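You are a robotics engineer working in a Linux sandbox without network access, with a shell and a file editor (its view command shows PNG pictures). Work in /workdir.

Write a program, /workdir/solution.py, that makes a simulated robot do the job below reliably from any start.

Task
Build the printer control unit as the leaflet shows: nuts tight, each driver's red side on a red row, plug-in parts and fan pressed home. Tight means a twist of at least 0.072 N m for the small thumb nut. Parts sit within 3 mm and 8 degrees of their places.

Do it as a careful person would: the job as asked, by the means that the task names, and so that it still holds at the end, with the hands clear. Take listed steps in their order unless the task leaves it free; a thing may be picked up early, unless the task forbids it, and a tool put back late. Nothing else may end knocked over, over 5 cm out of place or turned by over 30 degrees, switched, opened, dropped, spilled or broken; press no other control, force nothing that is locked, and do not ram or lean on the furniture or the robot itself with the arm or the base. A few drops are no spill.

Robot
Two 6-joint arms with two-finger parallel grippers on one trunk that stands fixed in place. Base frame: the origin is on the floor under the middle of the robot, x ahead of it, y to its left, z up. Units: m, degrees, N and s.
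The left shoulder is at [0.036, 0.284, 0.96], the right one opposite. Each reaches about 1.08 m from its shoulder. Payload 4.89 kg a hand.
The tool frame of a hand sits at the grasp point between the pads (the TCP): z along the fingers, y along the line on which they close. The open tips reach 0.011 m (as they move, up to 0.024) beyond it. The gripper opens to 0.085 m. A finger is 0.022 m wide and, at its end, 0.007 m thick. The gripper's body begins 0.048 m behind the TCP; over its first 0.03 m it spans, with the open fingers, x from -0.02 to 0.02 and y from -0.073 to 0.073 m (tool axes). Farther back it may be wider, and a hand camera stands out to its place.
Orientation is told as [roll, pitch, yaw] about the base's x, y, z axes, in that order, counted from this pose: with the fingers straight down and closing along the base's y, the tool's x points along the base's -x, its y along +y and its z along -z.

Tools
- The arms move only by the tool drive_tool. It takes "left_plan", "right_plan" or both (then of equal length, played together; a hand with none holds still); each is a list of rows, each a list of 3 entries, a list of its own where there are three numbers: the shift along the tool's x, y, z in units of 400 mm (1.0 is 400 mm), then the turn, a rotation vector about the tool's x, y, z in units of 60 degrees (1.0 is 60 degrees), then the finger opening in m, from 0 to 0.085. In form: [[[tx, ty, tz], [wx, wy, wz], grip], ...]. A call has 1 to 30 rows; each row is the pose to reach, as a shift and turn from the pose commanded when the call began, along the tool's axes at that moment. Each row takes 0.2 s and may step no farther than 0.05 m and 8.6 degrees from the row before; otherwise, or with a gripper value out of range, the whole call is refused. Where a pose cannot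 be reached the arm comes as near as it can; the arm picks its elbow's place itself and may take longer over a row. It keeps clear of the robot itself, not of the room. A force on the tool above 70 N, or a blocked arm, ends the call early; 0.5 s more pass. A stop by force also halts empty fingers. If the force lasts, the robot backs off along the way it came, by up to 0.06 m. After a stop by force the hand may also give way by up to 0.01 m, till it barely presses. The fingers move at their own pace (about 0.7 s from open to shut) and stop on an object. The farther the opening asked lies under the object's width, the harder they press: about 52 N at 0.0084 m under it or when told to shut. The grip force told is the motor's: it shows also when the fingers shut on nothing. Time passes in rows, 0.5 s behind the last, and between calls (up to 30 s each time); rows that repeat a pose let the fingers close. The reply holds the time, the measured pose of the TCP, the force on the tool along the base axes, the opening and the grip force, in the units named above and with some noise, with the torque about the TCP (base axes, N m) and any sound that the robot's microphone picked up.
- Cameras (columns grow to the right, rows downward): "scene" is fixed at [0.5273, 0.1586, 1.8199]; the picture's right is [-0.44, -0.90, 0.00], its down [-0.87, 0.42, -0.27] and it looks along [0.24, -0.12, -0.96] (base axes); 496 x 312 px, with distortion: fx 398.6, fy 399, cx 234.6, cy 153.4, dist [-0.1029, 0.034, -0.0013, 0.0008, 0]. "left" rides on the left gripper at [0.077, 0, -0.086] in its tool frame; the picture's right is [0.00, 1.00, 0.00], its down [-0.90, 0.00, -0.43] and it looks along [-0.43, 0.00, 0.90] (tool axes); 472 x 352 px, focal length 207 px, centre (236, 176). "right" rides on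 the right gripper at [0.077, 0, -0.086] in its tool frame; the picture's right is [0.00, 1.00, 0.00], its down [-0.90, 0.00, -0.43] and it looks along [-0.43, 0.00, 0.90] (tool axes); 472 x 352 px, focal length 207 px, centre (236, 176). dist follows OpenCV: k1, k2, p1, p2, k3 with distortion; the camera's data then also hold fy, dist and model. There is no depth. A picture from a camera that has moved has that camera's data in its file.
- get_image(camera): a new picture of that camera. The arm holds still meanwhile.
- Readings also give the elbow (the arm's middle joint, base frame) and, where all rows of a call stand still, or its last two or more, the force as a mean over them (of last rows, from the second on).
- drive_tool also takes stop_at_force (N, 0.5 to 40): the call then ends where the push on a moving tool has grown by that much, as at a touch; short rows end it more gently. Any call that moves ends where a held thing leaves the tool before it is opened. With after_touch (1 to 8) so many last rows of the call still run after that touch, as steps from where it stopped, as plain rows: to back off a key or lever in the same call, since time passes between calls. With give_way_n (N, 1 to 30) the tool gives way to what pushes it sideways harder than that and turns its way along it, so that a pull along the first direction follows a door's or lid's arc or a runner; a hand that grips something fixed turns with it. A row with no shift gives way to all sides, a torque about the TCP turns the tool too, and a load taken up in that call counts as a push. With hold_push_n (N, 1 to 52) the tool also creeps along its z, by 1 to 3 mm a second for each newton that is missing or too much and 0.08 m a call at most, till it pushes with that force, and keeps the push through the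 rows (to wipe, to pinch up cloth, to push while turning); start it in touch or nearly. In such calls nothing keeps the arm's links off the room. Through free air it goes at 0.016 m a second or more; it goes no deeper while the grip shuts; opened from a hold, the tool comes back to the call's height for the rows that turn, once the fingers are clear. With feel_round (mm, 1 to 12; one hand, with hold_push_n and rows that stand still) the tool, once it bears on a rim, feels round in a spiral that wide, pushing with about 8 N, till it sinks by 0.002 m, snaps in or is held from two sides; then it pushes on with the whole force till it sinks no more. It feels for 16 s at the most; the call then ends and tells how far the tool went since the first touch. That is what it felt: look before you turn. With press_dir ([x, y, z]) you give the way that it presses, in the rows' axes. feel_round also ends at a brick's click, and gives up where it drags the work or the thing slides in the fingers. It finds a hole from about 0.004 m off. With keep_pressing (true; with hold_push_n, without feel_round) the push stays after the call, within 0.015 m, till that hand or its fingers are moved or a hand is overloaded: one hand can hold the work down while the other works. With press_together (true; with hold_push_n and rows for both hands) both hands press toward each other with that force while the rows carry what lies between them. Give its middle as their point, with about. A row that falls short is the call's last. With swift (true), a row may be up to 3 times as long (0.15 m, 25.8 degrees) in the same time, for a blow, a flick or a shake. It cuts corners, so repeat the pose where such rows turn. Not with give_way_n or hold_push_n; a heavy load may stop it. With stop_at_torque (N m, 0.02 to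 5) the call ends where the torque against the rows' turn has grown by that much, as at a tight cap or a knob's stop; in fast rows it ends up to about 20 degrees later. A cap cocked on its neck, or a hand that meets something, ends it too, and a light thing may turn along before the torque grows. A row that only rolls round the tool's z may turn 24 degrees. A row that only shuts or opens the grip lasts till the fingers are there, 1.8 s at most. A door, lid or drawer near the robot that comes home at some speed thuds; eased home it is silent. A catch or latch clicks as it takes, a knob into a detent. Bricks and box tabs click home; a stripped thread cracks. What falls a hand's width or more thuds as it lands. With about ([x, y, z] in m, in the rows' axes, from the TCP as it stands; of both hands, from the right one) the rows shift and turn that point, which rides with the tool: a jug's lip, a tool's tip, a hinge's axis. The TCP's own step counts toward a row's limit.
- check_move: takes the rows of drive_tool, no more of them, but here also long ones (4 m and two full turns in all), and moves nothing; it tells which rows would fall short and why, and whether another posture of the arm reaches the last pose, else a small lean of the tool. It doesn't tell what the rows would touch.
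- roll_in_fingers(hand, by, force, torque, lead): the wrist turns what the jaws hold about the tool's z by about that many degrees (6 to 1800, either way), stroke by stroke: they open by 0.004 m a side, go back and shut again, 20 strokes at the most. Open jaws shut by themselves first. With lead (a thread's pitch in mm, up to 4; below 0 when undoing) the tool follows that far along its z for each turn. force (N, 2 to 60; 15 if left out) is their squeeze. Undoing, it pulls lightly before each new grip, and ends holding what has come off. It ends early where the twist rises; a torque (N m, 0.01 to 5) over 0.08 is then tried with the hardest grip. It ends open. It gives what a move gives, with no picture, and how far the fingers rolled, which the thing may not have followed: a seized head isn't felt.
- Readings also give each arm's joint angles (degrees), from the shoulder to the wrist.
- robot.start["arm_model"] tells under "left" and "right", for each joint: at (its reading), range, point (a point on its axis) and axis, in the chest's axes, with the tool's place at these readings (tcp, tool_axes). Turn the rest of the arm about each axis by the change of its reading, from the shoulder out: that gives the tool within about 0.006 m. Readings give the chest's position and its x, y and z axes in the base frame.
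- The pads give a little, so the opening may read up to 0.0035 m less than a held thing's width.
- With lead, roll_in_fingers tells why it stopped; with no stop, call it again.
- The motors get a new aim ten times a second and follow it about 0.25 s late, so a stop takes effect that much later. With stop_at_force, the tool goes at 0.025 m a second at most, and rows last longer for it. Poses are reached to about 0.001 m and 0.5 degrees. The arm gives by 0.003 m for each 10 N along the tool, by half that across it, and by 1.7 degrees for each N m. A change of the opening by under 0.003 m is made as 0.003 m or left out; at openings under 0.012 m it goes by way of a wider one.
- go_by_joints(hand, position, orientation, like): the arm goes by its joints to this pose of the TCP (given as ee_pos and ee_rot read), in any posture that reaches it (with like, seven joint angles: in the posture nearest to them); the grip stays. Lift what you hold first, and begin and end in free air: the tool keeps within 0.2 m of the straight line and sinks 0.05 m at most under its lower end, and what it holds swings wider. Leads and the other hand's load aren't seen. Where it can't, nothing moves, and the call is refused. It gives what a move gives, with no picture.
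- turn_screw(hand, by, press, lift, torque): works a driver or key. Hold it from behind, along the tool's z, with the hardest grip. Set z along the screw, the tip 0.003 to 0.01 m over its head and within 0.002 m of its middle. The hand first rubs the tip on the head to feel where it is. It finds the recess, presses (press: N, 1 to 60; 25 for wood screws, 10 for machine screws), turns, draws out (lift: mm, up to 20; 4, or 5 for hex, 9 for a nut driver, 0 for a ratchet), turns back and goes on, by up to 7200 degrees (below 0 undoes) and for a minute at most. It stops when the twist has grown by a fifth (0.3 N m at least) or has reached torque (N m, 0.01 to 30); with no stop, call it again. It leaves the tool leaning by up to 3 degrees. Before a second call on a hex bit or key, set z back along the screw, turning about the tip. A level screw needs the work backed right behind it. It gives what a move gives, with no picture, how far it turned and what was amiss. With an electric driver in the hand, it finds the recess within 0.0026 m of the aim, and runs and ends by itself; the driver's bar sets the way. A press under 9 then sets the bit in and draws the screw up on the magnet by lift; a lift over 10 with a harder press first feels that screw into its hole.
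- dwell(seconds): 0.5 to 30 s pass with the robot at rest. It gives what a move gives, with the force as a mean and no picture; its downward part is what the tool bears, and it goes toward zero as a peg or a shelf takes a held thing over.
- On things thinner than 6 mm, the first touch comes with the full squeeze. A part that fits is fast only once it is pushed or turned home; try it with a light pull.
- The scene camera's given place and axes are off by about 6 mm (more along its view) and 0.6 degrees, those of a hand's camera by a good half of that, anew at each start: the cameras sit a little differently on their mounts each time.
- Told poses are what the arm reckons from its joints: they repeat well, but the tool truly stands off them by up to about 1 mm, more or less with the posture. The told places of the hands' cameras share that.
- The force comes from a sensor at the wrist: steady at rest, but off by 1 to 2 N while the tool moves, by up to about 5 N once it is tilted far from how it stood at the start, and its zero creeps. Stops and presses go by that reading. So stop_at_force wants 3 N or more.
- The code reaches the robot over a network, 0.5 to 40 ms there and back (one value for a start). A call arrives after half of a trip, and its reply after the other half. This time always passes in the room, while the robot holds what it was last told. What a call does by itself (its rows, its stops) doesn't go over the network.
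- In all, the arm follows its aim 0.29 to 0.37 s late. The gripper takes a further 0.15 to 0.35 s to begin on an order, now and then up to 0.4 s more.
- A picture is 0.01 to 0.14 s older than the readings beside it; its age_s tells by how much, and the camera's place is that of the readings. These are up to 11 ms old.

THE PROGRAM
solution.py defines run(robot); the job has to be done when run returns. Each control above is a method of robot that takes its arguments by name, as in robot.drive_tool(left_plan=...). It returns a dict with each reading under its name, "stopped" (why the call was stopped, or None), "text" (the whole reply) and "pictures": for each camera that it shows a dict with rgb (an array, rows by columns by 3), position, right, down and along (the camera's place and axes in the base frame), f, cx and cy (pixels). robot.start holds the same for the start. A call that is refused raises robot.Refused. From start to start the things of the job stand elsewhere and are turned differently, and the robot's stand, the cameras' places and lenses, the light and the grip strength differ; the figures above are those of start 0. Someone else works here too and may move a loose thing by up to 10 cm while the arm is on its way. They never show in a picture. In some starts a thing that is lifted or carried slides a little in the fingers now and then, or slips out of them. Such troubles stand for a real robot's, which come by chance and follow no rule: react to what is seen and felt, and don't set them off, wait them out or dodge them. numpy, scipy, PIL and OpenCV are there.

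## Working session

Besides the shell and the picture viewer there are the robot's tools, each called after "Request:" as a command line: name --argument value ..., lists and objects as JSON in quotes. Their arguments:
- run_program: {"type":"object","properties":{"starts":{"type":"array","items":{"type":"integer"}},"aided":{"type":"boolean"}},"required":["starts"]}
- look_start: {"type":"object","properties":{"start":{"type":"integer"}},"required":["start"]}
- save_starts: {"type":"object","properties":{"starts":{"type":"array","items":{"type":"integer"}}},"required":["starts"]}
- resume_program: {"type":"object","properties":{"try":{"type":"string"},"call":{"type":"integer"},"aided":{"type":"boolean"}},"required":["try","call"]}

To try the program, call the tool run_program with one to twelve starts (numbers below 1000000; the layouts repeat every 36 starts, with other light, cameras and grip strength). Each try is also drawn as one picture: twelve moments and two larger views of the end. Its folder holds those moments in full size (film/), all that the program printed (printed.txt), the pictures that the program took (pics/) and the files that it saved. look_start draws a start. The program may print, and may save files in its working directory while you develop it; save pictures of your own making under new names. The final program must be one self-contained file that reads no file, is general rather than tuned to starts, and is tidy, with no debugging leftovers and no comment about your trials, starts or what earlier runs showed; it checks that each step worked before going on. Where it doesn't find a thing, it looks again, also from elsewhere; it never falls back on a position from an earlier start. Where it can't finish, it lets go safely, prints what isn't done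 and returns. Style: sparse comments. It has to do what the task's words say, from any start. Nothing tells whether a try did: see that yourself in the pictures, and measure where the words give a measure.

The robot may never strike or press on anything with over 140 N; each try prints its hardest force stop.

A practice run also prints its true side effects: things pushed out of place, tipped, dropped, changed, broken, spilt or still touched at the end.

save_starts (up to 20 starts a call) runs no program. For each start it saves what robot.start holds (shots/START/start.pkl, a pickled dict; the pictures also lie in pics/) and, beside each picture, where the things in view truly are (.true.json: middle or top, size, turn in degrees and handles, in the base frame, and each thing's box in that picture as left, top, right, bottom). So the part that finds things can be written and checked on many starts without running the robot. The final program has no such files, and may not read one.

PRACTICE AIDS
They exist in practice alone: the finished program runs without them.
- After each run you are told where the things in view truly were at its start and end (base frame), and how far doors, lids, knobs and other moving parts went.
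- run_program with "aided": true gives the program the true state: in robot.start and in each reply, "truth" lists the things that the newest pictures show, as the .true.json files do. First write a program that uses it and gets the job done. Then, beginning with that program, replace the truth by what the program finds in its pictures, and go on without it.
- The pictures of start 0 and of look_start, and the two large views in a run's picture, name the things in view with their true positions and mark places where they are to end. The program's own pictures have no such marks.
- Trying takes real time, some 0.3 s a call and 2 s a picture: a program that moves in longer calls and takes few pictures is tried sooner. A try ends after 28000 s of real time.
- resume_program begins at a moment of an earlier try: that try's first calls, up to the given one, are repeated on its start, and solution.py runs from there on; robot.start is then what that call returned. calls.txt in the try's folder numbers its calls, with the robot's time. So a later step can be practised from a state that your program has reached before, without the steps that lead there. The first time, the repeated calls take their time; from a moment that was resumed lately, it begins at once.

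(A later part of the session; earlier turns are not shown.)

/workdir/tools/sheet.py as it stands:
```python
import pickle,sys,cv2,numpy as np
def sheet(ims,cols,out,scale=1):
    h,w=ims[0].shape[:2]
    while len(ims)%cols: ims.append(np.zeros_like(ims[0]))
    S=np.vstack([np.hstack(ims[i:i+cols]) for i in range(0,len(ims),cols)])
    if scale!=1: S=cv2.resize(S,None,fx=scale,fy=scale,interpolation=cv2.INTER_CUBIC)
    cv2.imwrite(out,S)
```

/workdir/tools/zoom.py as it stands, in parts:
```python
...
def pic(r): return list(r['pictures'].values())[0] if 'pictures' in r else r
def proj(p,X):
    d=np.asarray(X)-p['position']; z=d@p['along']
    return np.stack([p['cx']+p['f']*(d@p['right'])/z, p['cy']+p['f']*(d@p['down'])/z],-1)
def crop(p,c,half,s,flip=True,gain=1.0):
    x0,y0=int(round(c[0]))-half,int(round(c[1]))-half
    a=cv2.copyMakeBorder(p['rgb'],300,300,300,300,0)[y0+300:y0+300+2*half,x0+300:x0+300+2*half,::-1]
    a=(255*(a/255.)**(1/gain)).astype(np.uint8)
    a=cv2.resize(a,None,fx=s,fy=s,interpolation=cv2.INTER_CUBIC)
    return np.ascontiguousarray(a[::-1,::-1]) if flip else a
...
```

```bash
cd /workdir && cat dev/p4_vision.py dev/base1.py
```

```text
# ---------------------------------------------------------------- seeing

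def edge_channels():
    """For each pair of inner and outer colour, the mix of channels that steps down across their edge."""
    value = np.array(list(COLOURS.values()), np.float32) @ OPPONENT.T
    step = value[:, None] - value[None]
    coloured = np.linalg.norm(step[..., 1:], axis=-1) > 30
    coloured[TINT['hole']] = coloured[:, TINT['hole']] = False
    channel = unit(step * np.where(coloured[..., None], (0.15, 1, 1), (1, 0, 0)))
    unsigned = ~coloured & (np.abs(step[..., 0]) < 50)
    channel[unsigned] = (1, 0, 0)
    return channel, unsigned


CHANNEL, UNSIGNED = edge_channels()


class View:
    """A picture from a hand's camera, in opponent colours with the greys made neutral."""

    def __init__(self, picture, mount=np.eye(4)):
        rgb = picture['rgb'].astype(np.float32)
        some = rgb[::4, ::4].reshape(-1, 3)
        some = some[(some.min(1) > 45) & (some.max(1) < 245)]
        cast = np.zeros(3)
        ratio = np.log(some / some.mean(1, keepdims=True))
        for width in (0.25, 0.12, 0.06, 0.04):
            grey = np.linalg.norm(ratio - cast, axis=1) < width
            cast = np.median(ratio[grey], 0) if grey.sum() > 50 else cast
        self.rgb = rgb * np.exp(-cast).astype(np.float32)
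        self.image = self.rgb @ OPPONENT.T
        self.f, self.centre = picture['f'], np.array([picture['cx'], picture['cy']]) - 0.5
        self.size = np.array(rgb.shape[1::-1])
        R = Rotation.from_matrix(np.stack([picture[k] for k in ('right', 'down', 'along')], 1)).as_matrix()
        self.told = frame(picture['position'], R)
        self.pose = self.told @ mount
        self.screens = []

    def pixels(self, points):
        """Picture coordinates of points in the camera's frame."""
        return self.centre + self.f * points[..., :2] / np.maximum(points[..., 2:], 1e-3)

    def project(self, points):
        return self.pixels(apply(inv(self.pose), points))

    def rays(self, uv):
        return unit(np.concatenate([(uv - self.centre) / self.f, np.ones_like(uv[..., :1], float)], -1))

    def on_plane(self, uv, z):
        ray = self.rays(np.asarray(uv, float)) @ self.pose[:3, :3].T
        return self.pose[:3, 3] + ray * (z - self.pose[2, 3]) / ray[..., 2:]

    def within(self, uv, margin=2):
        return ((uv >= margin) & (uv <= self.size - 1 - margin)).all(-1)

    def sample(self, image, uv):
        uv = uv.astype(np.float32)
        return cv2.remap(image, uv[..., 0], uv[..., 1], cv2.INTER_LINEAR, borderMode=cv2.BORDER_REPLICATE)


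def first_hit(things, rays):
    """Depth and colour that rays from the camera meet; things are (shape, pose in the camera)."""
    depth, tint = np.full(len(rays), np.inf), np.zeros(len(rays), int)
    for shape, T in things:
        centre, radius = apply(T, shape.bounds.mean(0)), np.linalg.norm(np.diff(shape.bounds, axis=0)) / 2
        some = np.flatnonzero(np.linalg.norm(np.cross(rays, centre), axis=1) < radius)
        if len(some):
            d, solid = shape.cast(inv(T)[:3, 3], rays[some] @ T[:3, :3])
            nearer = d < depth[some]
            depth[some[nearer]], tint[some[nearer]] = d[nearer], shape.tint[solid[nearer]]
    return depth, tint


def find_edges(view, shape, T, others, reach):
    """Looks for the shape's outline within reach pixels of where the pose T (in the camera) puts it."""
    eye = inv(T)[:3, 3]
    points, out, solid, weight = shape.outline(eye, 1.6 / view.f)
    seen = apply(T, points)
    uv = view.pixels(seen)
    normal = unit(view.pixels(apply(T, points + out * 1e-4)) - uv)
    keep = view.within(uv, reach + 2) & (seen[:, 2] > 0.02)
    points, solid, weight, seen, uv, normal = (a[keep] for a in (points, solid, weight, seen, uv, normal))
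    things, distance = [(shape, T)] + others, np.linalg.norm(seen, axis=1)
    inner = shape.tint[solid]
    depth_in, tint_in = first_hit(things, view.rays(uv - normal * 0.7))
    depth_out, outer = first_hit(things, view.rays(uv + normal * 1.0))
    keep = (tint_in == inner) & (outer != inner) & (depth_out > distance - 3 * MM) & (depth_in > distance - 6 * MM)
    for side in (-1, 1):
        keep &= first_hit(view.screens, view.rays(uv + normal * side * 1.5))[0] > distance
    points, weight, uv, normal, inner, outer = (a[keep] for a in (points, weight, uv, normal, inner, outer))
    if not len(points):
        return points, uv, normal, weight, weight
    offsets = np.arange(-reach - 2, reach + 2.1, 0.5)
    profile = view.sample(view.image, uv[:, None] + normal[:, None] * offsets[:, None])
    profile = (profile * CHANNEL[inner, outer][:, None]).sum(-1).astype(np.float32)
    slope = cv2.filter2D(profile, -1, np.array([[0.1, 0.25, 0.2, 0, -0.2, -0.25, -0.1]], np.float32))
    slope = np.where(UNSIGNED[inner, outer][:, None], np.abs(slope), slope)
    left, mid, right = slope[:, 2:-4], slope[:, 3:-3], slope[:, 4:-2]
    score = np.where((mid >= left) & (mid > right), mid, 0) * np.exp(-(offsets[3:-3] / reach) ** 2)
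    best, row = score.argmax(1), np.arange(len(points))
    left, mid, right = left[row, best], mid[row, best], right[row, best]
    offset = offsets[3:-3][best] + 0.25 * (right - left) / np.maximum(2 * mid - left - right, 1e-6)
    strength = np.where(score[row, best] > 0, mid, 0)
    offset = np.where(strength > 0, offset, 0)
    return points, uv + normal * offset[:, None], normal, weight, strength ** 2 / (strength ** 2 + 6 ** 2)


class Fit:
    """Least squares on outlines.

    Each term is (view, shape, pose in that camera as a function of x, other things in that camera).
    x has a zero-mean prior with the given spreads. quality is the share of the outline that was found.
    """

    def __init__(self, terms, spreads, reaches=(4, 2.5, 2)):
        spreads = np.array(spreads, float)
        x = np.zeros(len(spreads))
        for reach in reaches:
            found = [find_edges(v, shape, pose(x), v.solid + others, reach) for v, shape, pose, others in terms]
            weight, clear = (np.concatenate([f[k] for f in found]) for k in (3, 4))

            def errors(x):
                return np.concatenate([((v.pixels(apply(pose(x), f[0])) - f[1]) * f[2]).sum(1)
                                       for (v, _, pose, _), f in zip(terms, found)])

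            error = errors(x)
            J = np.stack([(errors(x + step * 1e-3) - error) / 1e-3 for step in np.diag(spreads)], 1)
            step = np.zeros(len(x))
            for scale in reach * np.array([1, 0.6, 0.4, 0.3, 0.25]):
                w = weight * clear / (1 + ((error + J @ step) / scale) ** 2) ** 2
                H = J.T @ (J * w[:, None]) + np.eye(len(x))
                step = -np.linalg.solve(H, J.T @ (w * error) + x / spreads)
            x = x + step * spreads
        self.x, self.error = x, errors(x)
        self.doubt = np.sqrt(np.diag(np.linalg.inv(H))) * spreads
        self.length = weight.sum()
        self.support = (weight * clear * np.exp(-self.error ** 2 / 0.8)).sum()
        self.quality = self.support / max(self.length, 1)


import numpy as np, cv2, pickle, time
from scipy.spatial.transform import Rotation as Rot
np.set_printoptions(precision=4,suppress=True,linewidth=200)
R0 = np.diag([-1.0, 1.0, -1.0])
def rpy(r, p, y):
    return Rot.from_euler('xyz', [r, p, y], degrees=True).as_matrix() @ R0
def rotv(v): return Rot.from_rotvec(v).as_matrix()
def logr(R): return Rot.from_matrix(R).as_rotvec()
def Rz(d): return rotv([0,0,np.radians(d)])
def Ry(d): return rotv([0,np.radians(d),0])
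def Rx(d): return rotv([np.radians(d),0,0])
L1,L2,D4,D5,D6=0.425,0.392,0.134,0.1,0.242
BASE=np.array([0.06,0.42,0.96]); MIR=np.array([1,-1,1.])
def ik(h,p,R):
    x,z=R[:,0],R[:,2]; p=np.array(p,float)
    if h=='right': p,x,z=p*MIR,x*MIR,z*MIR
    w=p-D6*z-BASE
    q1=-np.arcsin(D4/np.hypot(w[0],w[1]))-np.arctan2(w[1],w[0])
    u=np.array([np.cos(q1),-np.sin(q1),0]); a=np.array([np.sin(q1),np.cos(q1),0])
    n=np.cross(z,a); n/=np.linalg.norm(n)
    t=w-D5*n; U,Z=t@u,t[2]
    c=(U*U+Z*Z-L1*L1-L2*L2)/(2*L1*L2)
    if abs(c)>1: return None
    q3=np.arccos(c); q2=np.arctan2(U,Z)-np.arctan2(L2*np.sin(q3),L1+L2*c)
    q4=q2+q3-np.arctan2(-n[2],n@u)
    q6=np.arctan2(np.cross(-n,x)@-z,-n@x)
    return np.degrees([q1,q2,q3,q4,np.arccos(-z@a),q6])
def fk(h,q):
    q1,q2,q3,q4,q5,q6=np.radians(q)
    u=np.array([np.cos(q1),-np.sin(q1),0]); a=np.array([np.sin(q1),np.cos(q1),0]); up=np.array([0,0,1.])
    ph=q2+q3-q4; n=u*np.cos(ph)-up*np.sin(ph)
    z=-a*np.cos(q5)+np.cross(a,n)*np.sin(q5)
    x=-n*np.cos(q6)+np.cross(z,n)*np.sin(q6)
    p=BASE+u*(L1*np.sin(q2)+L2*np.sin(q2+q3))+up*(L1*np.cos(q2)+L2*np.cos(q2+q3))-a*D4+n*D5+z*D6
    if h=='right': p,x,z=p*MIR,x*MIR,z*MIR
    return p,np.stack([x,np.cross(z,x),z],1)
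class Bot:
    def __init__(s, robot):
        s.r = robot; s.last = robot.start; s.grip = {h: min(0.085,robot.start[h+'_grip_width']) for h in ('left','right')}; s.log=[]
    def pose(s, h):
        return np.array(s.last[h+'_ee_pos'], float), rpy(*s.last[h+'_ee_rot'])
    def drive(s,**kw):
        s.last=s.r.drive_tool(**kw)
        if s.last['stopped']: print('STOP', s.last['stopped'][:70])
        extra=[l for l in s.last['text'].split('\n') if not l.startswith(('left_','right_','time_s','chest','left joints allow','right joints allow'))]
        extra=[e for e in extra if not e.startswith('stopped')]
        if extra: print('   |',extra)
        return s.last
    def follow(s,h,path,grip=None,**kw):
        g = s.grip[h] if grip is None else grip
        s.grip[h]=g
        while path:
            p0,Ra=s.pose(h); rows=[]
            for p,R in path[:30]:
                w=np.degrees(logr(Ra.T@R))
                if np.linalg.norm(w)>160: break
                rows.append([list(Ra.T@(p-p0)/0.4),list(w/60),g])
            path=path[len(rows):]
            if s.drive(**{h+'_plan':rows},**kw)['stopped']: break
        return s.last
    def move(s, h, p=None, R=None, grip=None, step=0.045, astep=8.0, hold=0, **kw):
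        p0,Ra=s.pose(h)
        if R is None: R=Ra
        p=p0 if p is None else np.array(p,float)
        qa,qb=ik(h,p0,Ra),ik(h,p,R)
        if qb is None or abs(qb[5])>174: print('UNREACHABLE',h,p,qb); return None
        ts=np.linspace(0,1,41); Rs=[fk(h,qa+(qb-qa)*t)[1] for t in ts]
        ang=max(np.degrees(np.linalg.norm(logr(a.T@b))) for a,b in zip(Rs,Rs[1:]))*40
        direct=np.degrees(np.linalg.norm(logr(Ra.T@R)))
        if direct<20: ang=direct
        n=max(1,int(np.ceil(max(np.linalg.norm(p-p0)/step,ang/astep))))
        path=[(p0+(p-p0)*i/n, Ra@rotv(logr(Ra.T@R)*i/n) if direct<20 else fk(h,qa+(qb-qa)*i/n)[1]) for i in range(1,n+1)]
        return s.follow(h,path+[(p,R)]*hold,grip,**kw)
    def look(s, h, name=''):
        rep = s.r.get_image(camera=h)
        p=dict(rep['pictures'][h]); p['state']={k:v for k,v in s.last.items() if k not in('pictures','text','truth')}; p['truth']=rep.get('truth'); p['name']=name; p['hand']=h
        s.log.append(p)
        return p
    def save(s, name='log.pkl'):
        pickle.dump(s.log, open(name,'wb'))
    def show(s,h,tag=''):
        l=s.last; print(tag,h,'t',l['time_s'],l[h+'_ee_pos'],l[h+'_ee_rot'],'F',l[h+'_ft_force'],'T',l[h+'_wrist_torque'],'w',l[h+'_grip_width'],l[h+'_grasp_force'])
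CAM = np.array([0.077,0,-0.086]); ALONG=np.array([-0.43,0,0.903])
def view_pose(target, R, dist):
    c = np.array(target) - R@ALONG*dist
    return c - R@CAM
```

```bash
cd /workdir && cat tools/lib.py tools/zoom.py tools/dims.py /tmp/t.py
```

```text
import sys,pickle,glob,time
sys.path.insert(0,'/workdir/tools')
from sheet import sheet
for _f in sorted(glob.glob('/workdir/dev/p[1-7]_*.py')): exec(compile(open(_f).read(),_f,'exec'),globals())
np.set_printoptions(precision=4,suppress=True,linewidth=200)
def pic(r): return list(r['pictures'].values())[0] if 'pictures' in r else r
def told_tool(st,h): return frame(st[h+'_ee_pos'],Rotation.from_euler('xyz',st[h+'_ee_rot'],degrees=True).as_matrix()@DOWN)
def overlay(view,things,c=None,half=60,s=4,gain=1.3,found=True,others=[],flip=True):
    """things: (shape, pose in camera)"""
    if c is None: c=view.pixels(apply(things[0][1],things[0][0].bounds.mean(0)))
    hx,hy=(half,half) if np.isscalar(half) else half
    o=np.round(c).astype(int)-(hx,hy); o=np.clip(o,-300,500)
    a=cv2.copyMakeBorder(np.clip(view.rgb,0,255),500,500,500,500,0)[o[1]+500:o[1]+500+2*hy,o[0]+500:o[0]+500+2*hx,::-1]
    a=(255*(a/255.)**(1/gain)).astype(np.uint8)
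    a=np.ascontiguousarray(cv2.resize(a,None,fx=s,fy=s,interpolation=cv2.INTER_CUBIC))
    for i,(sh,T) in enumerate(things):
        P,uv,n,w,cl=find_edges(view,sh,T,getattr(view,'solid',[])+list(others)+things[:i]+things[i+1:],2)
        if not len(P): continue
        for q,r,k in zip(view.pixels(apply(T,P)),uv,cl):
            cv2.circle(a,tuple(np.round(((q-o+0.5)*s-0.5)*16).astype(int)),14,(255,0,255),-1,cv2.LINE_AA,4)
            if found and k>0.3: cv2.circle(a,tuple(np.round(((r-o+0.5)*s-0.5)*16).astype(int)),10,(255,255,0),-1,cv2.LINE_AA,4)
    return np.ascontiguousarray(a[::-1,::-1]) if flip else a
import pickle,sys,cv2,numpy as np
sys.path.insert(0,'/workdir/tools')
from sheet import sheet
def pic(r): return list(r['pictures'].values())[0] if 'pictures' in r else r
def proj(p,X):
    d=np.asarray(X)-p['position']; z=d@p['along']
    return np.stack([p['cx']+p['f']*(d@p['right'])/z, p['cy']+p['f']*(d@p['down'])/z],-1)
def crop(p,c,half,s,flip=True,gain=1.0):
    x0,y0=int(round(c[0]))-half,int(round(c[1]))-half
    a=cv2.copyMakeBorder(p['rgb'],300,300,300,300,0)[y0+300:y0+300+2*half,x0+300:x0+300+2*half,::-1]
    a=(255*(a/255.)**(1/gain)).astype(np.uint8)
    a=cv2.resize(a,None,fx=s,fy=s,interpolation=cv2.INTER_CUBIC)
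    return np.ascontiguousarray(a[::-1,::-1]) if flip else a
def ortho(p,c,yaw,z,xr,yr,s=8,gain=1.3,grid=10):
    xs=np.arange(xr[0]*s,xr[1]*s)/s; ys=np.arange(yr[1]*s,yr[0]*s,-1)/s
    X,Y=np.meshgrid(xs,ys); a=np.radians(yaw)
    W=np.stack([c[0]+(X*np.cos(a)-Y*np.sin(a))/1e3,c[1]+(X*np.sin(a)+Y*np.cos(a))/1e3,np.full_like(X,z)],-1)
    uv=proj(p,W).astype(np.float32)
    im=cv2.remap(p['rgb'][...,::-1].copy(),uv[...,0],uv[...,1],cv2.INTER_CUBIC)
    im=(255*(im/255.)**(1/gain)).astype(np.uint8)
    for x in range(-300,300,grid):
        if xr[0]<=x<xr[1]:
            cv2.putText(im,str(x),(int((x-xr[0])*s)-8,12),0,0.4,(0,255,255),1)
            for y in range(-300,300,grid):
                if yr[0]<=y<yr[1]: cv2.drawMarker(im,(int((x-xr[0])*s),int((yr[1]-y)*s)),(255,0,255),0,5)
    for y in range(-300,300,grid):
        if yr[0]<=y<yr[1]: cv2.putText(im,str(y),(0,int((yr[1]-y)*s)+4),0,0.4,(0,255,255),1)
    return im
exec(open('/workdir/tools/lib.py').read())
from scipy.spatial import cKDTree
def screens(w):
    t=24.3-57.15+np.sqrt(57.15**2-(w/2-6)**2); s=[]
    for k in (-1,1):
        s+=[box('black',0,k*(w/2+6),30,22,t-40,t+4),box('black',0,k*(w/2+20),44,50,t-60,t-25),box('black',0,k*45,44,80,-100,t-45)]
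    return Shape(s)
def mk(p,w=85):
    v=View(p); v.solid=[]
    nominal=frame([0.077,0,-0.0865],axes(np.array([-0.903,0,-0.43]),np.array([-0.43,0,0.903])))
    v.screens=[(screens(w),inv(nominal))]; return v
def joint(items,dims,mounts,free_mount=True,reaches=(7,5,3,2,2),jit=(0.3*MM,0.04*DEG),dsig=1.0,fixed=()):
    """items: dicts with build(dims)->Shape, T (world), sig(6), views [(View,hand)]"""
    names=[k for k in dims if k not in fixed]; hands=list(mounts); views=[]
    for it in items:
        for v,h in it['views']:
            if not any(v is u for u,_ in views): views.append((v,h))
    nd=len(names); n=nd+6*len(hands)+6*len(items)+6*len(views)
    sig=np.concatenate([[dsig]*nd,np.tile([3*MM]*3+[0.4*DEG]*3,len(hands))*(1 if free_mount else 1e-4)]+[it['sig'] for it in items]+[np.tile([jit[0]]*3+[jit[1]]*3,len(views))])
    x=np.zeros(n)
    def D(x): d=dict(dims); d.update({k:dims[k]+x[i] for i,k in enumerate(names)}); return d
    def cam(x,v,h):
        j=[i for i,(u,_) in enumerate(views) if u is v][0]; o=nd+6*len(hands)+6*len(items)+6*j; m=nd+6*hands.index(h)
        return v.told@nudged(mounts[h],x[m:m+6]+x[o:o+6])
    def obj(x,i): o=nd+6*len(hands)+6*i; return nudged(items[i]['T'],x[o:o+6])
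    for reach in reaches:
        F=[]
        for i,it in enumerate(items):
            sh=it['build'](D(x))
            for v,h in it['views']:
                T=inv(cam(x,v,h))@obj(x,i)
                P,uv,nn,w,cl=find_edges(v,sh,T,[],reach)
                if not len(P): continue
                Q,_,so,_=sh.outline(inv(T)[:3,3],1.6/v.f); so=so[cKDTree(Q).query(P)[1]]
                F.append((i,v,h,so,(P-sh.mid[so])/sh.half[so],uv,nn,w*cl))
        cache={}
        def err(x):
            key=x[:nd].tobytes()
            if key not in cache: cache[key]=[it['build'](D(x)) for it in items]
            shs=cache[key]
            return np.concatenate([((v.pixels(apply(inv(cam(x,v,h))@obj(x,i),shs[i].mid[so]+c*shs[i].half[so]))-uv)*nn).sum(1) for i,v,h,so,c,uv,nn,w in F])
        W=np.concatenate([f[-1] for f in F]); e=err(x)
        J=np.stack([(err(x+s*1e-3)-e)/1e-3 for s in np.diag(sig)],1); st=np.zeros(n)
        for sc in reach*np.array([1,0.6,0.4,0.3,0.25]):
            w=W/(1+((e+J@st)/sc)**2)**2; H=J.T@(J*w[:,None])+np.eye(n); st=-np.linalg.solve(H,J.T@(w*e)+x/sig)
        x=x+st*sig; e=err(x)
        print('reach',reach,'n',len(e),'median|e|',np.median(np.abs(e[W>0.2])).round(3))
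    sd=np.sqrt(np.diag(np.linalg.inv(H)))*sig
    d=D(x); print({k:(round(float(d[k]),2),round(float(sd[i]),2)) for i,k in enumerate(names)})
    for k,h in enumerate(hands): print(h,'mount',x[nd+6*k:nd+6*k+3]/MM,x[nd+6*k+3:nd+6*k+6]/DEG,'sd',sd[nd+6*k:nd+6*k+3]/MM)
    for i,it in enumerate(items): T=obj(x,i); print(it.get('name'),T[:3,3],Rotation.from_matrix(T[:3,:3]).as_euler('xyz',degrees=True))
    print('jitter rms',np.sqrt((x[nd+6*len(hands)+6*len(items):].reshape(-1,6)**2).mean(0))/([MM]*3+[DEG]*3))
    out=dict(dims=d,mounts={h:nudged(mounts[h],x[nd+6*k:nd+6*k+6]) for k,h in enumerate(hands)},T=[obj(x,i) for i in range(len(items))])
    out['shots']=[[(v,it['build'](d),inv(cam(x,v,h))@obj(x,i)) for v,h in it['views']] for i,it in enumerate(items)]
    return out
L5=[pic(r) for r in pickle.load(open('/workdir/runs/005_start0/log.pkl','rb'))]
L7=pickle.load(open('/workdir/runs/007_start0/log.pkl','rb'))
exec(open('/workdir/tools/dims.py').read())
def board(d):
    s=[box('pcb',0,0,180,56,0,1.6)]
    for x in(-1,1):
        for y in(-1,1): s+=[rod('gold',x*d['hx'],y*d['hy'],d['ring'],1.5,1.65)]
    s+=[box('yellow',0,d['sy'],d['sl'],d['sw'],1.5,1.65)]
    for k in(-1.5,-.5,.5,1.5):
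        x=k*d['dp']+d['dx']
        s+=[box('red',x-d['rx'],d['dy'],d['rw'],d['dl'],1.6,d['dz']),box('black',x+d['bx'],d['dy'],d['bw'],d['dl'],1.6,d['dz']-0.05)]
    for c,x in(('red',d['f1']),('blue',d['f2'])): s+=[box(c,x,d['fy'],d['fw'],d['fl'],1.6,d['fz']),box('hole',x,d['fy'],d['fsw'],d['fsl'],d['fz']-.1,d['fz']+.02)]
    s+=[box('yellow',d['r0'],d['ry'],d['rsx'],d['rsy'],1.6,d['rz'])]+[box('hole',d['r0']+k*d['rb'],d['ry'],d['rhw'],d['rhl'],d['rz']-.1,d['rz']+.02) for k in(-1,1)]
    for x in(d['p1'],d['p2']): s+=[box('green',x,d['py'],d['pw'],d['pl'],1.6,d['pz']),box('hole',x,d['py'],d['phw'],d['phl'],d['pz']-.1,d['pz']+.02)]
    return Shape(s)
def psu(d):
    s=[box('steel',0,0,215,115,0,d['cz'],trust=0.3),box('deck',0,0,d['kx'],d['ky'],d['cz'],d['kz'],trust=0.5)]
    for y in(-1,1): s+=[box('orange',0,y*d['oy'],d['ol'],d['ow'],d['kz'],d['oz']),box('hole',0,y*d['oy'],d['osl'],d['osw'],d['oz']-.1,d['oz']+.02,trust=0.3)]
    s+=[box('gold',d['lx'],d['ly'],d['ll'],d['lw'],d['kz']-.1,d['kz']+.1)]
    for x in(-1,1):
        for y in(-1,1): s+=[rod('steel',x*d['ux'],y*d['uy'],d['ud'],d['kz'],d['uz'])]
    return Shape(s)
def fan(d):
    s=[box('orange',0,0,44,d['L'],d['h'],d['H']),box('black',0,0,d['fa'],d['fa'],d['H'],d['ft'])]
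    for y in(-1,1): s+=[box('orange',0,y*(d['L']-d['lt'])/2,44,d['lt'],0,d['h']),box('orange',0,y*d['ty'],d['tl'],d['tw'],-d['th'],0)]
    return Shape(s)
dims=dict(hx=80,hy=19,ring=12,sy=-26.5,sl=142,sw=2,dp=26,dx=0,dy=16.5,dl=23,dz=9.6,rx=6.35,rw=5,bx=2.5,bw=12.7,f1=-50,f2=-27,fy=-13,fw=9,fl=21,fz=8.6,fsw=1.6,fsl=15,
 r0=0,ry=-14,rsx=18,rsy=16,rz=8.6,rb=4,rhw=1.6,rhl=6.5,p1=27,p2=51,py=-14,pw=11.5,pl=16,pz=8.6,phw=6.5,phl=11,
 cz=30,kx=211,ky=111,kz=33,oy=47,ol=42,ow=13,oz=41,osl=31,osw=4,lx=-61,ly=-46,ll=42,lw=13,ux=80,uy=19,ud=4,uz=56,
 L=100,h=44,H=48,fa=40,ft=58,lt=6,ty=47,tl=30,tw=3,th=7)
S=[3*MM,3*MM,0.05*MM,1e-4,1e-4,1*DEG]
Tf=frame([0.686,0.005,0.752],rot(Z*107*DEG)@rot(Y*90*DEG))@frame([0,0,-0.0255])
items=[dict(name='board',build=board,T=frame([0.909,-0.286,0.742],rot(Z*-98*DEG)),sig=S,views=[(mk(p),'right') for p in L5[0:9]+L7[0:6]]),
 dict(name='psu',build=psu,T=frame([0.857,0.002,0.73],rot(Z*-92*DEG)),sig=S,views=[(mk(p),'right') for p in L5[22:26]+L7[13:19]]),
 dict(name='fan',build=fan,T=Tf,sig=S,views=[(mk(p),'right') for p in L7[6:13]])]
m0={'right':frame([-0.003,-0.001,0.002])}
r=joint(items[:1],{k:dims[k] for k in ['hx','hy']}|dims,m0,fixed=list(dims),reaches=(8,5,3))
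items[0]['T']=r['T'][0]
r=joint(items,dims,r['mounts'],reaches=(6,4,3,2,2))
pickle.dump({k:r[k] for k in('dims','mounts','T')},open('/tmp/r1.pkl','wb'))
sh=r['shots']
sheet([overlay(v,[(s,T)],half=(155,80),s=3) for v,s,T in (sh[0][1],sh[0][8],sh[1][0],sh[1][5],sh[2][3],sh[2][4])],2,'/workdir/v/a.png')
```

View /workdir/start0/pics/000_scene.png

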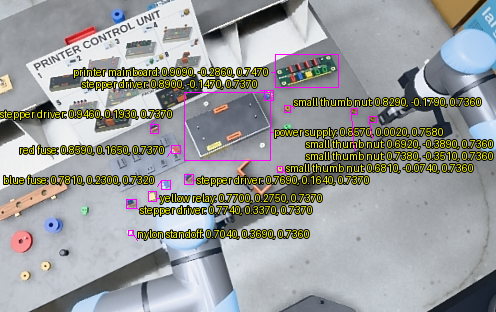

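```bash
cd /workdir && ls runs/004_start0 runs/004_start0/pics runs/005_start0 v pics && cat shots/0/pics/000_scene.true.json | head -c 3000; cat tools/sheet.py; cat dev/e4.py
```

```text
pics:

runs/004_start0:
calls.txt
film
film.png
log.pkl
pics
printed.txt
solution.py

runs/004_start0/pics:
000_left.json
000_left.png
000_right.json
000_right.png
000_scene.json
000_scene.png
002_left.json
002_left.png
004_left.json
004_left.png
006_left.json
006_left.png
009_left.json
009_left.png
011_left.json
011_left.png
013_left.json
013_left.png
016_left.json
016_left.png
018_left.json
018_left.png
020_left.json
020_left.png
023_left.json
023_left.png
025_left.json
025_left.png
027_left.json
027_left.png
029_left.json
029_left.png

runs/005_start0:
calls.txt
film
film.png
log.pkl
pics
printed.txt
solution.py

v:
a.png
b.png
c.png
{"time_s": 0.0, "things": [{"name": "power supply", "centre": [0.857, 0.002, 0.758], "size": [0.215, 0.115, 0.056], "yaw": -92.0, "tilt": 0, "foot_top_z": [0.73, 0.786], "box": [184, 92, 270, 160]}, {"name": "printer mainboard", "centre": [0.909, -0.286, 0.747], "size": [0.18, 0.056, 0.01], "yaw": -98.0, "tilt": 0, "foot_top_z": [0.742, 0.752], "box": [275, 54, 338, 87]}, {"name": "nylon standoff", "centre": [0.657, 0.149, 0.736], "size": [0.013, 0.013, 0.012], "yaw": 104.0, "tilt": 0, "foot_top_z": [0.73, 0.742]}, {"name": "nylon standoff", "centre": [0.763, -0.062, 0.736], "size": [0.013, 0.013, 0.012], "yaw": 57.0, "tilt": 0, "foot_top_z": [0.73, 0.742]}, {"name": "nylon standoff", "centre": [0.704, 0.369, 0.736], "size": [0.013, 0.013, 0.012], "yaw": -164.0, "tilt": 0, "foot_top_z": [0.73, 0.742], "box": [128, 230, 133, 235]}, {"name": "small thumb nut", "centre": [0.829, -0.179, 0.736], "size": [0.016, 0.016, 0.012], "yaw": -139.0, "tilt": 0, "foot_top_z":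 [0.73, 0.742], "box": [284, 105, 290, 112]}, {"name": "small thumb nut", "centre": [0.692, -0.389, 0.736], "size": [0.016, 0.016, 0.012], "yaw": -155.0, "tilt": 0, "foot_top_z": [0.73, 0.742], "box": [369, 116, 376, 122]}, {"name": "small thumb nut", "centre": [0.681, -0.074, 0.736], "size": [0.016, 0.016, 0.012], "yaw": 68.0, "tilt": 0, "foot_top_z": [0.73, 0.742], "box": [277, 166, 282, 172]}, {"name": "small thumb nut", "centre": [0.738, -0.351, 0.736], "size": [0.016, 0.016, 0.012], "yaw": 165.0, "tilt": 0, "foot_top_z": [0.73, 0.742], "box": [351, 108, 357, 114]}, {"name": "stepper driver", "centre": [0.769, 0.164, 0.737], "size": [0.015, 0.02, 0.022], "yaw": 17.0, "tilt": 104, "foot_top_z": [0.727, 0.747], "box": [184, 174, 193, 184]}, {"name": "stepper driver", "centre": [0.946, 0.193, 0.737], "size": [0.015, 0.02, 0.022], "yaw": 2.0, "tilt": 104, "foot_top_z": [0.727, 0.747], "box": [150, 124, 158, 133]}, {"name": "stepper driver", "centre": [0.89, -0.147, 0.737], "size": [0.015, 0.02, 0.022], "yaw": 105.0, "tilt": 104, "foot_top_z": [0.727, 0.747], "box": [264, 90, 273, 100]}, {"name": "stepper driver", "centre": [0.774, 0.337, 0.737], "size": [0.015, 0.02, 0.022], "yaw": -6.0, "tilt": 104, "foot_top_z": [0.727, 0.747], "box": [126, 199, 136, 208]}, {"name": "red fuse", "centre": [0.859, 0.165, 0.737], "size": [0.005, 0.019, 0.019], "yaw": 103.0, "tilt": 87, "foot_top_z": [0.734, 0.741], "box": [171, 145, 180, 153]}, {"name": "blue fuse", "centre": [0.781, 0.23, 0.732], "size": [0.005, 0.019, 0.019], "yaw": 89.0, "tilt": 87, "foot_top_z": [0.729, 0.736], "box": [161, 180, 170, 189]}, {"name": "yellow relay", "centre": [0.77, 0.275, 0.737], "size": [0.016, 0.015, 0.027], "yaw": -99.0, "tilt": 90, "foot_top_z": [0.73, 0.745], "box": [148, 191, 156, 201]}]}import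 pickle,sys,cv2,numpy as np
def sheet(ims,cols,out,scale=1):
    h,w=ims[0].shape[:2]
    while len(ims)%cols: ims.append(np.zeros_like(ims[0]))
    S=np.vstack([np.hstack(ims[i:i+cols]) for i in range(0,len(ims),cols)])
    if scale!=1: S=cv2.resize(S,None,fx=scale,fy=scale,interpolation=cv2.INTER_CUBIC)
    cv2.imwrite(out,S)
def run(robot):
    b = Bot(robot); t0=time.time()
    h='right'
    # support function of the shut fingers
    for r,p in [(0,0),(10,0),(20,0),(30,0),(40,0),(50,0),(0,-10),(0,-20),(0,-35),(0,20),(0,40)]:
        R=rpy(r,p,0); c=np.array([0.72,-0.25,0.745])-R[:,2]*0.024
        b.move(h,c+[0,0,0.012],R,grip=0.012,hold=1)
        b.move(h,c-[0,0,0.02],R,step=0.002,stop_at_force=4)
        pp,RR=b.pose(h); print('roll',r,'pitch',p,'tcp height',round((pp[2]-0.73)*1000,1),'tip centre height',round((pp[2]+RR[2,2]*0.0243-0.73)*1000,1),b.last[h+'_ft_force'])
        b.move(h,c+[0,0,0.012],R)
    def shots(h,name,t,views,zmin,up=0.86):
        for yaw,pitch,back in views:
            R=rpy(0,pitch,yaw)
            p=np.array([0,0,zmin]); c=p+R@CAM
            d=Rz(yaw)@np.array([1.,0,0])
            p[:2]=np.array(t[:2])-d[:2]*back-c[:2]
            p0,R0_=b.pose(h)
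            if ik(h,p,R) is None: print('skip',name,yaw); continue
            if p0[2]<0.80: b.move(h,[p0[0],p0[1],0.81])
            b.move(h,p,R,hold=2,grip=0.085)
            b.look(h,name)
    shots(h,'board',[0.909,-0.286],[(-98,0,0.03),(-98,-20,0.1),(-150,-10,0.05),(-150,15,0.0),(-50,-20,0.08),(0,15,0.02),(140,10,0.02)],0.80)
    shots(h,'fan',[0.686,0.005],[(-73,0,0.03),(-73,-30,0.1),(17,-30,0.12),(60,-20,0.09),(107,-30,0.1),(107,0,0.02),(150,-20,0.1)],0.81)
    shots(h,'psu',[0.857,0.002],[(0,0,0.07),(45,-10,0.10),(80,-20,0.16),(-45,-10,0.10),(-90,0,0.02),(130,0,0.05)],0.82)
    # the left camera looks at the right hand's fingers
    b.move('right',[0.70,-0.05,0.90],rpy(0,0,0),grip=0.02)
    R=rpy(0,-55,-90)
    b.move('left',view_pose([0.70,-0.05,0.91],R,0.19),R,hold=2); b.look('left','fingers')
    b.move('right',None,rpy(0,0,90),hold=2);b.move('left',hold=1); b.look('left','fingers')
    b.move('right',None,rpy(0,0,90),grip=0.085,hold=4); b.look('left','fingers')
    b.move('left',[0.65,0.3,0.9],rpy(0,0,0))
    shots('left','psu',[0.857,0.002],[(0,0,0.07),(-45,-10,0.10),(-80,-20,0.16),(45,-10,0.10)],0.82)
    b.move('left',[0.65,0.3,0.9],rpy(0,0,0))
    # drag the power supply by its near block
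    b.move(h,[0.812,0.0,0.83],rpy(0,0,88),grip=0.03)
    b.move(h,[0.812,0.002,0.79],step=0.005,stop_at_force=5); b.show(h)
    b.move(h,grip=0.0,hold=5); b.show(h)
    for d in ([-0.02,0,0],[0,-0.04,0],[0,-0.04,0]):
        b.move(h,b.pose(h)[0]+d,step=0.004,hold=1); b.show(h)
    b.move(h,grip=0.03,hold=3); b.move(h,b.pose(h)[0]+[0,0,0.08])
    b.save()
```

```bash
cd /workdir && cat > /tmp/z.py <<'E'
exec(open('/workdir/tools/zoom.py').read())
L5=[pic(r) for r in pickle.load(open('/workdir/runs/005_start0/log.pkl','rb'))]
ims=[]
for idx,c in [(range(26,31),(0.774,0.337,0.737)),(range(31,36),(0.77,0.275,0.737)),(range(9,14),(0.778,-0.152,0.736)),([36,37,38,39],(0.781,0.23,0.732))]:
    for i in idx:
        p=L5[i]; ims.append(crop(p,proj(p,np.array(c)),32,5,gain=1.3))
p=L5[14]; ims.append(crop(p,proj(p,np.array((0.738,-0.351,0.736))),32,5,gain=1.3))
sheet(ims,5,'/workdir/v/a.png')
E
python3 /tmp/z.py
```

```text
(no output)
```

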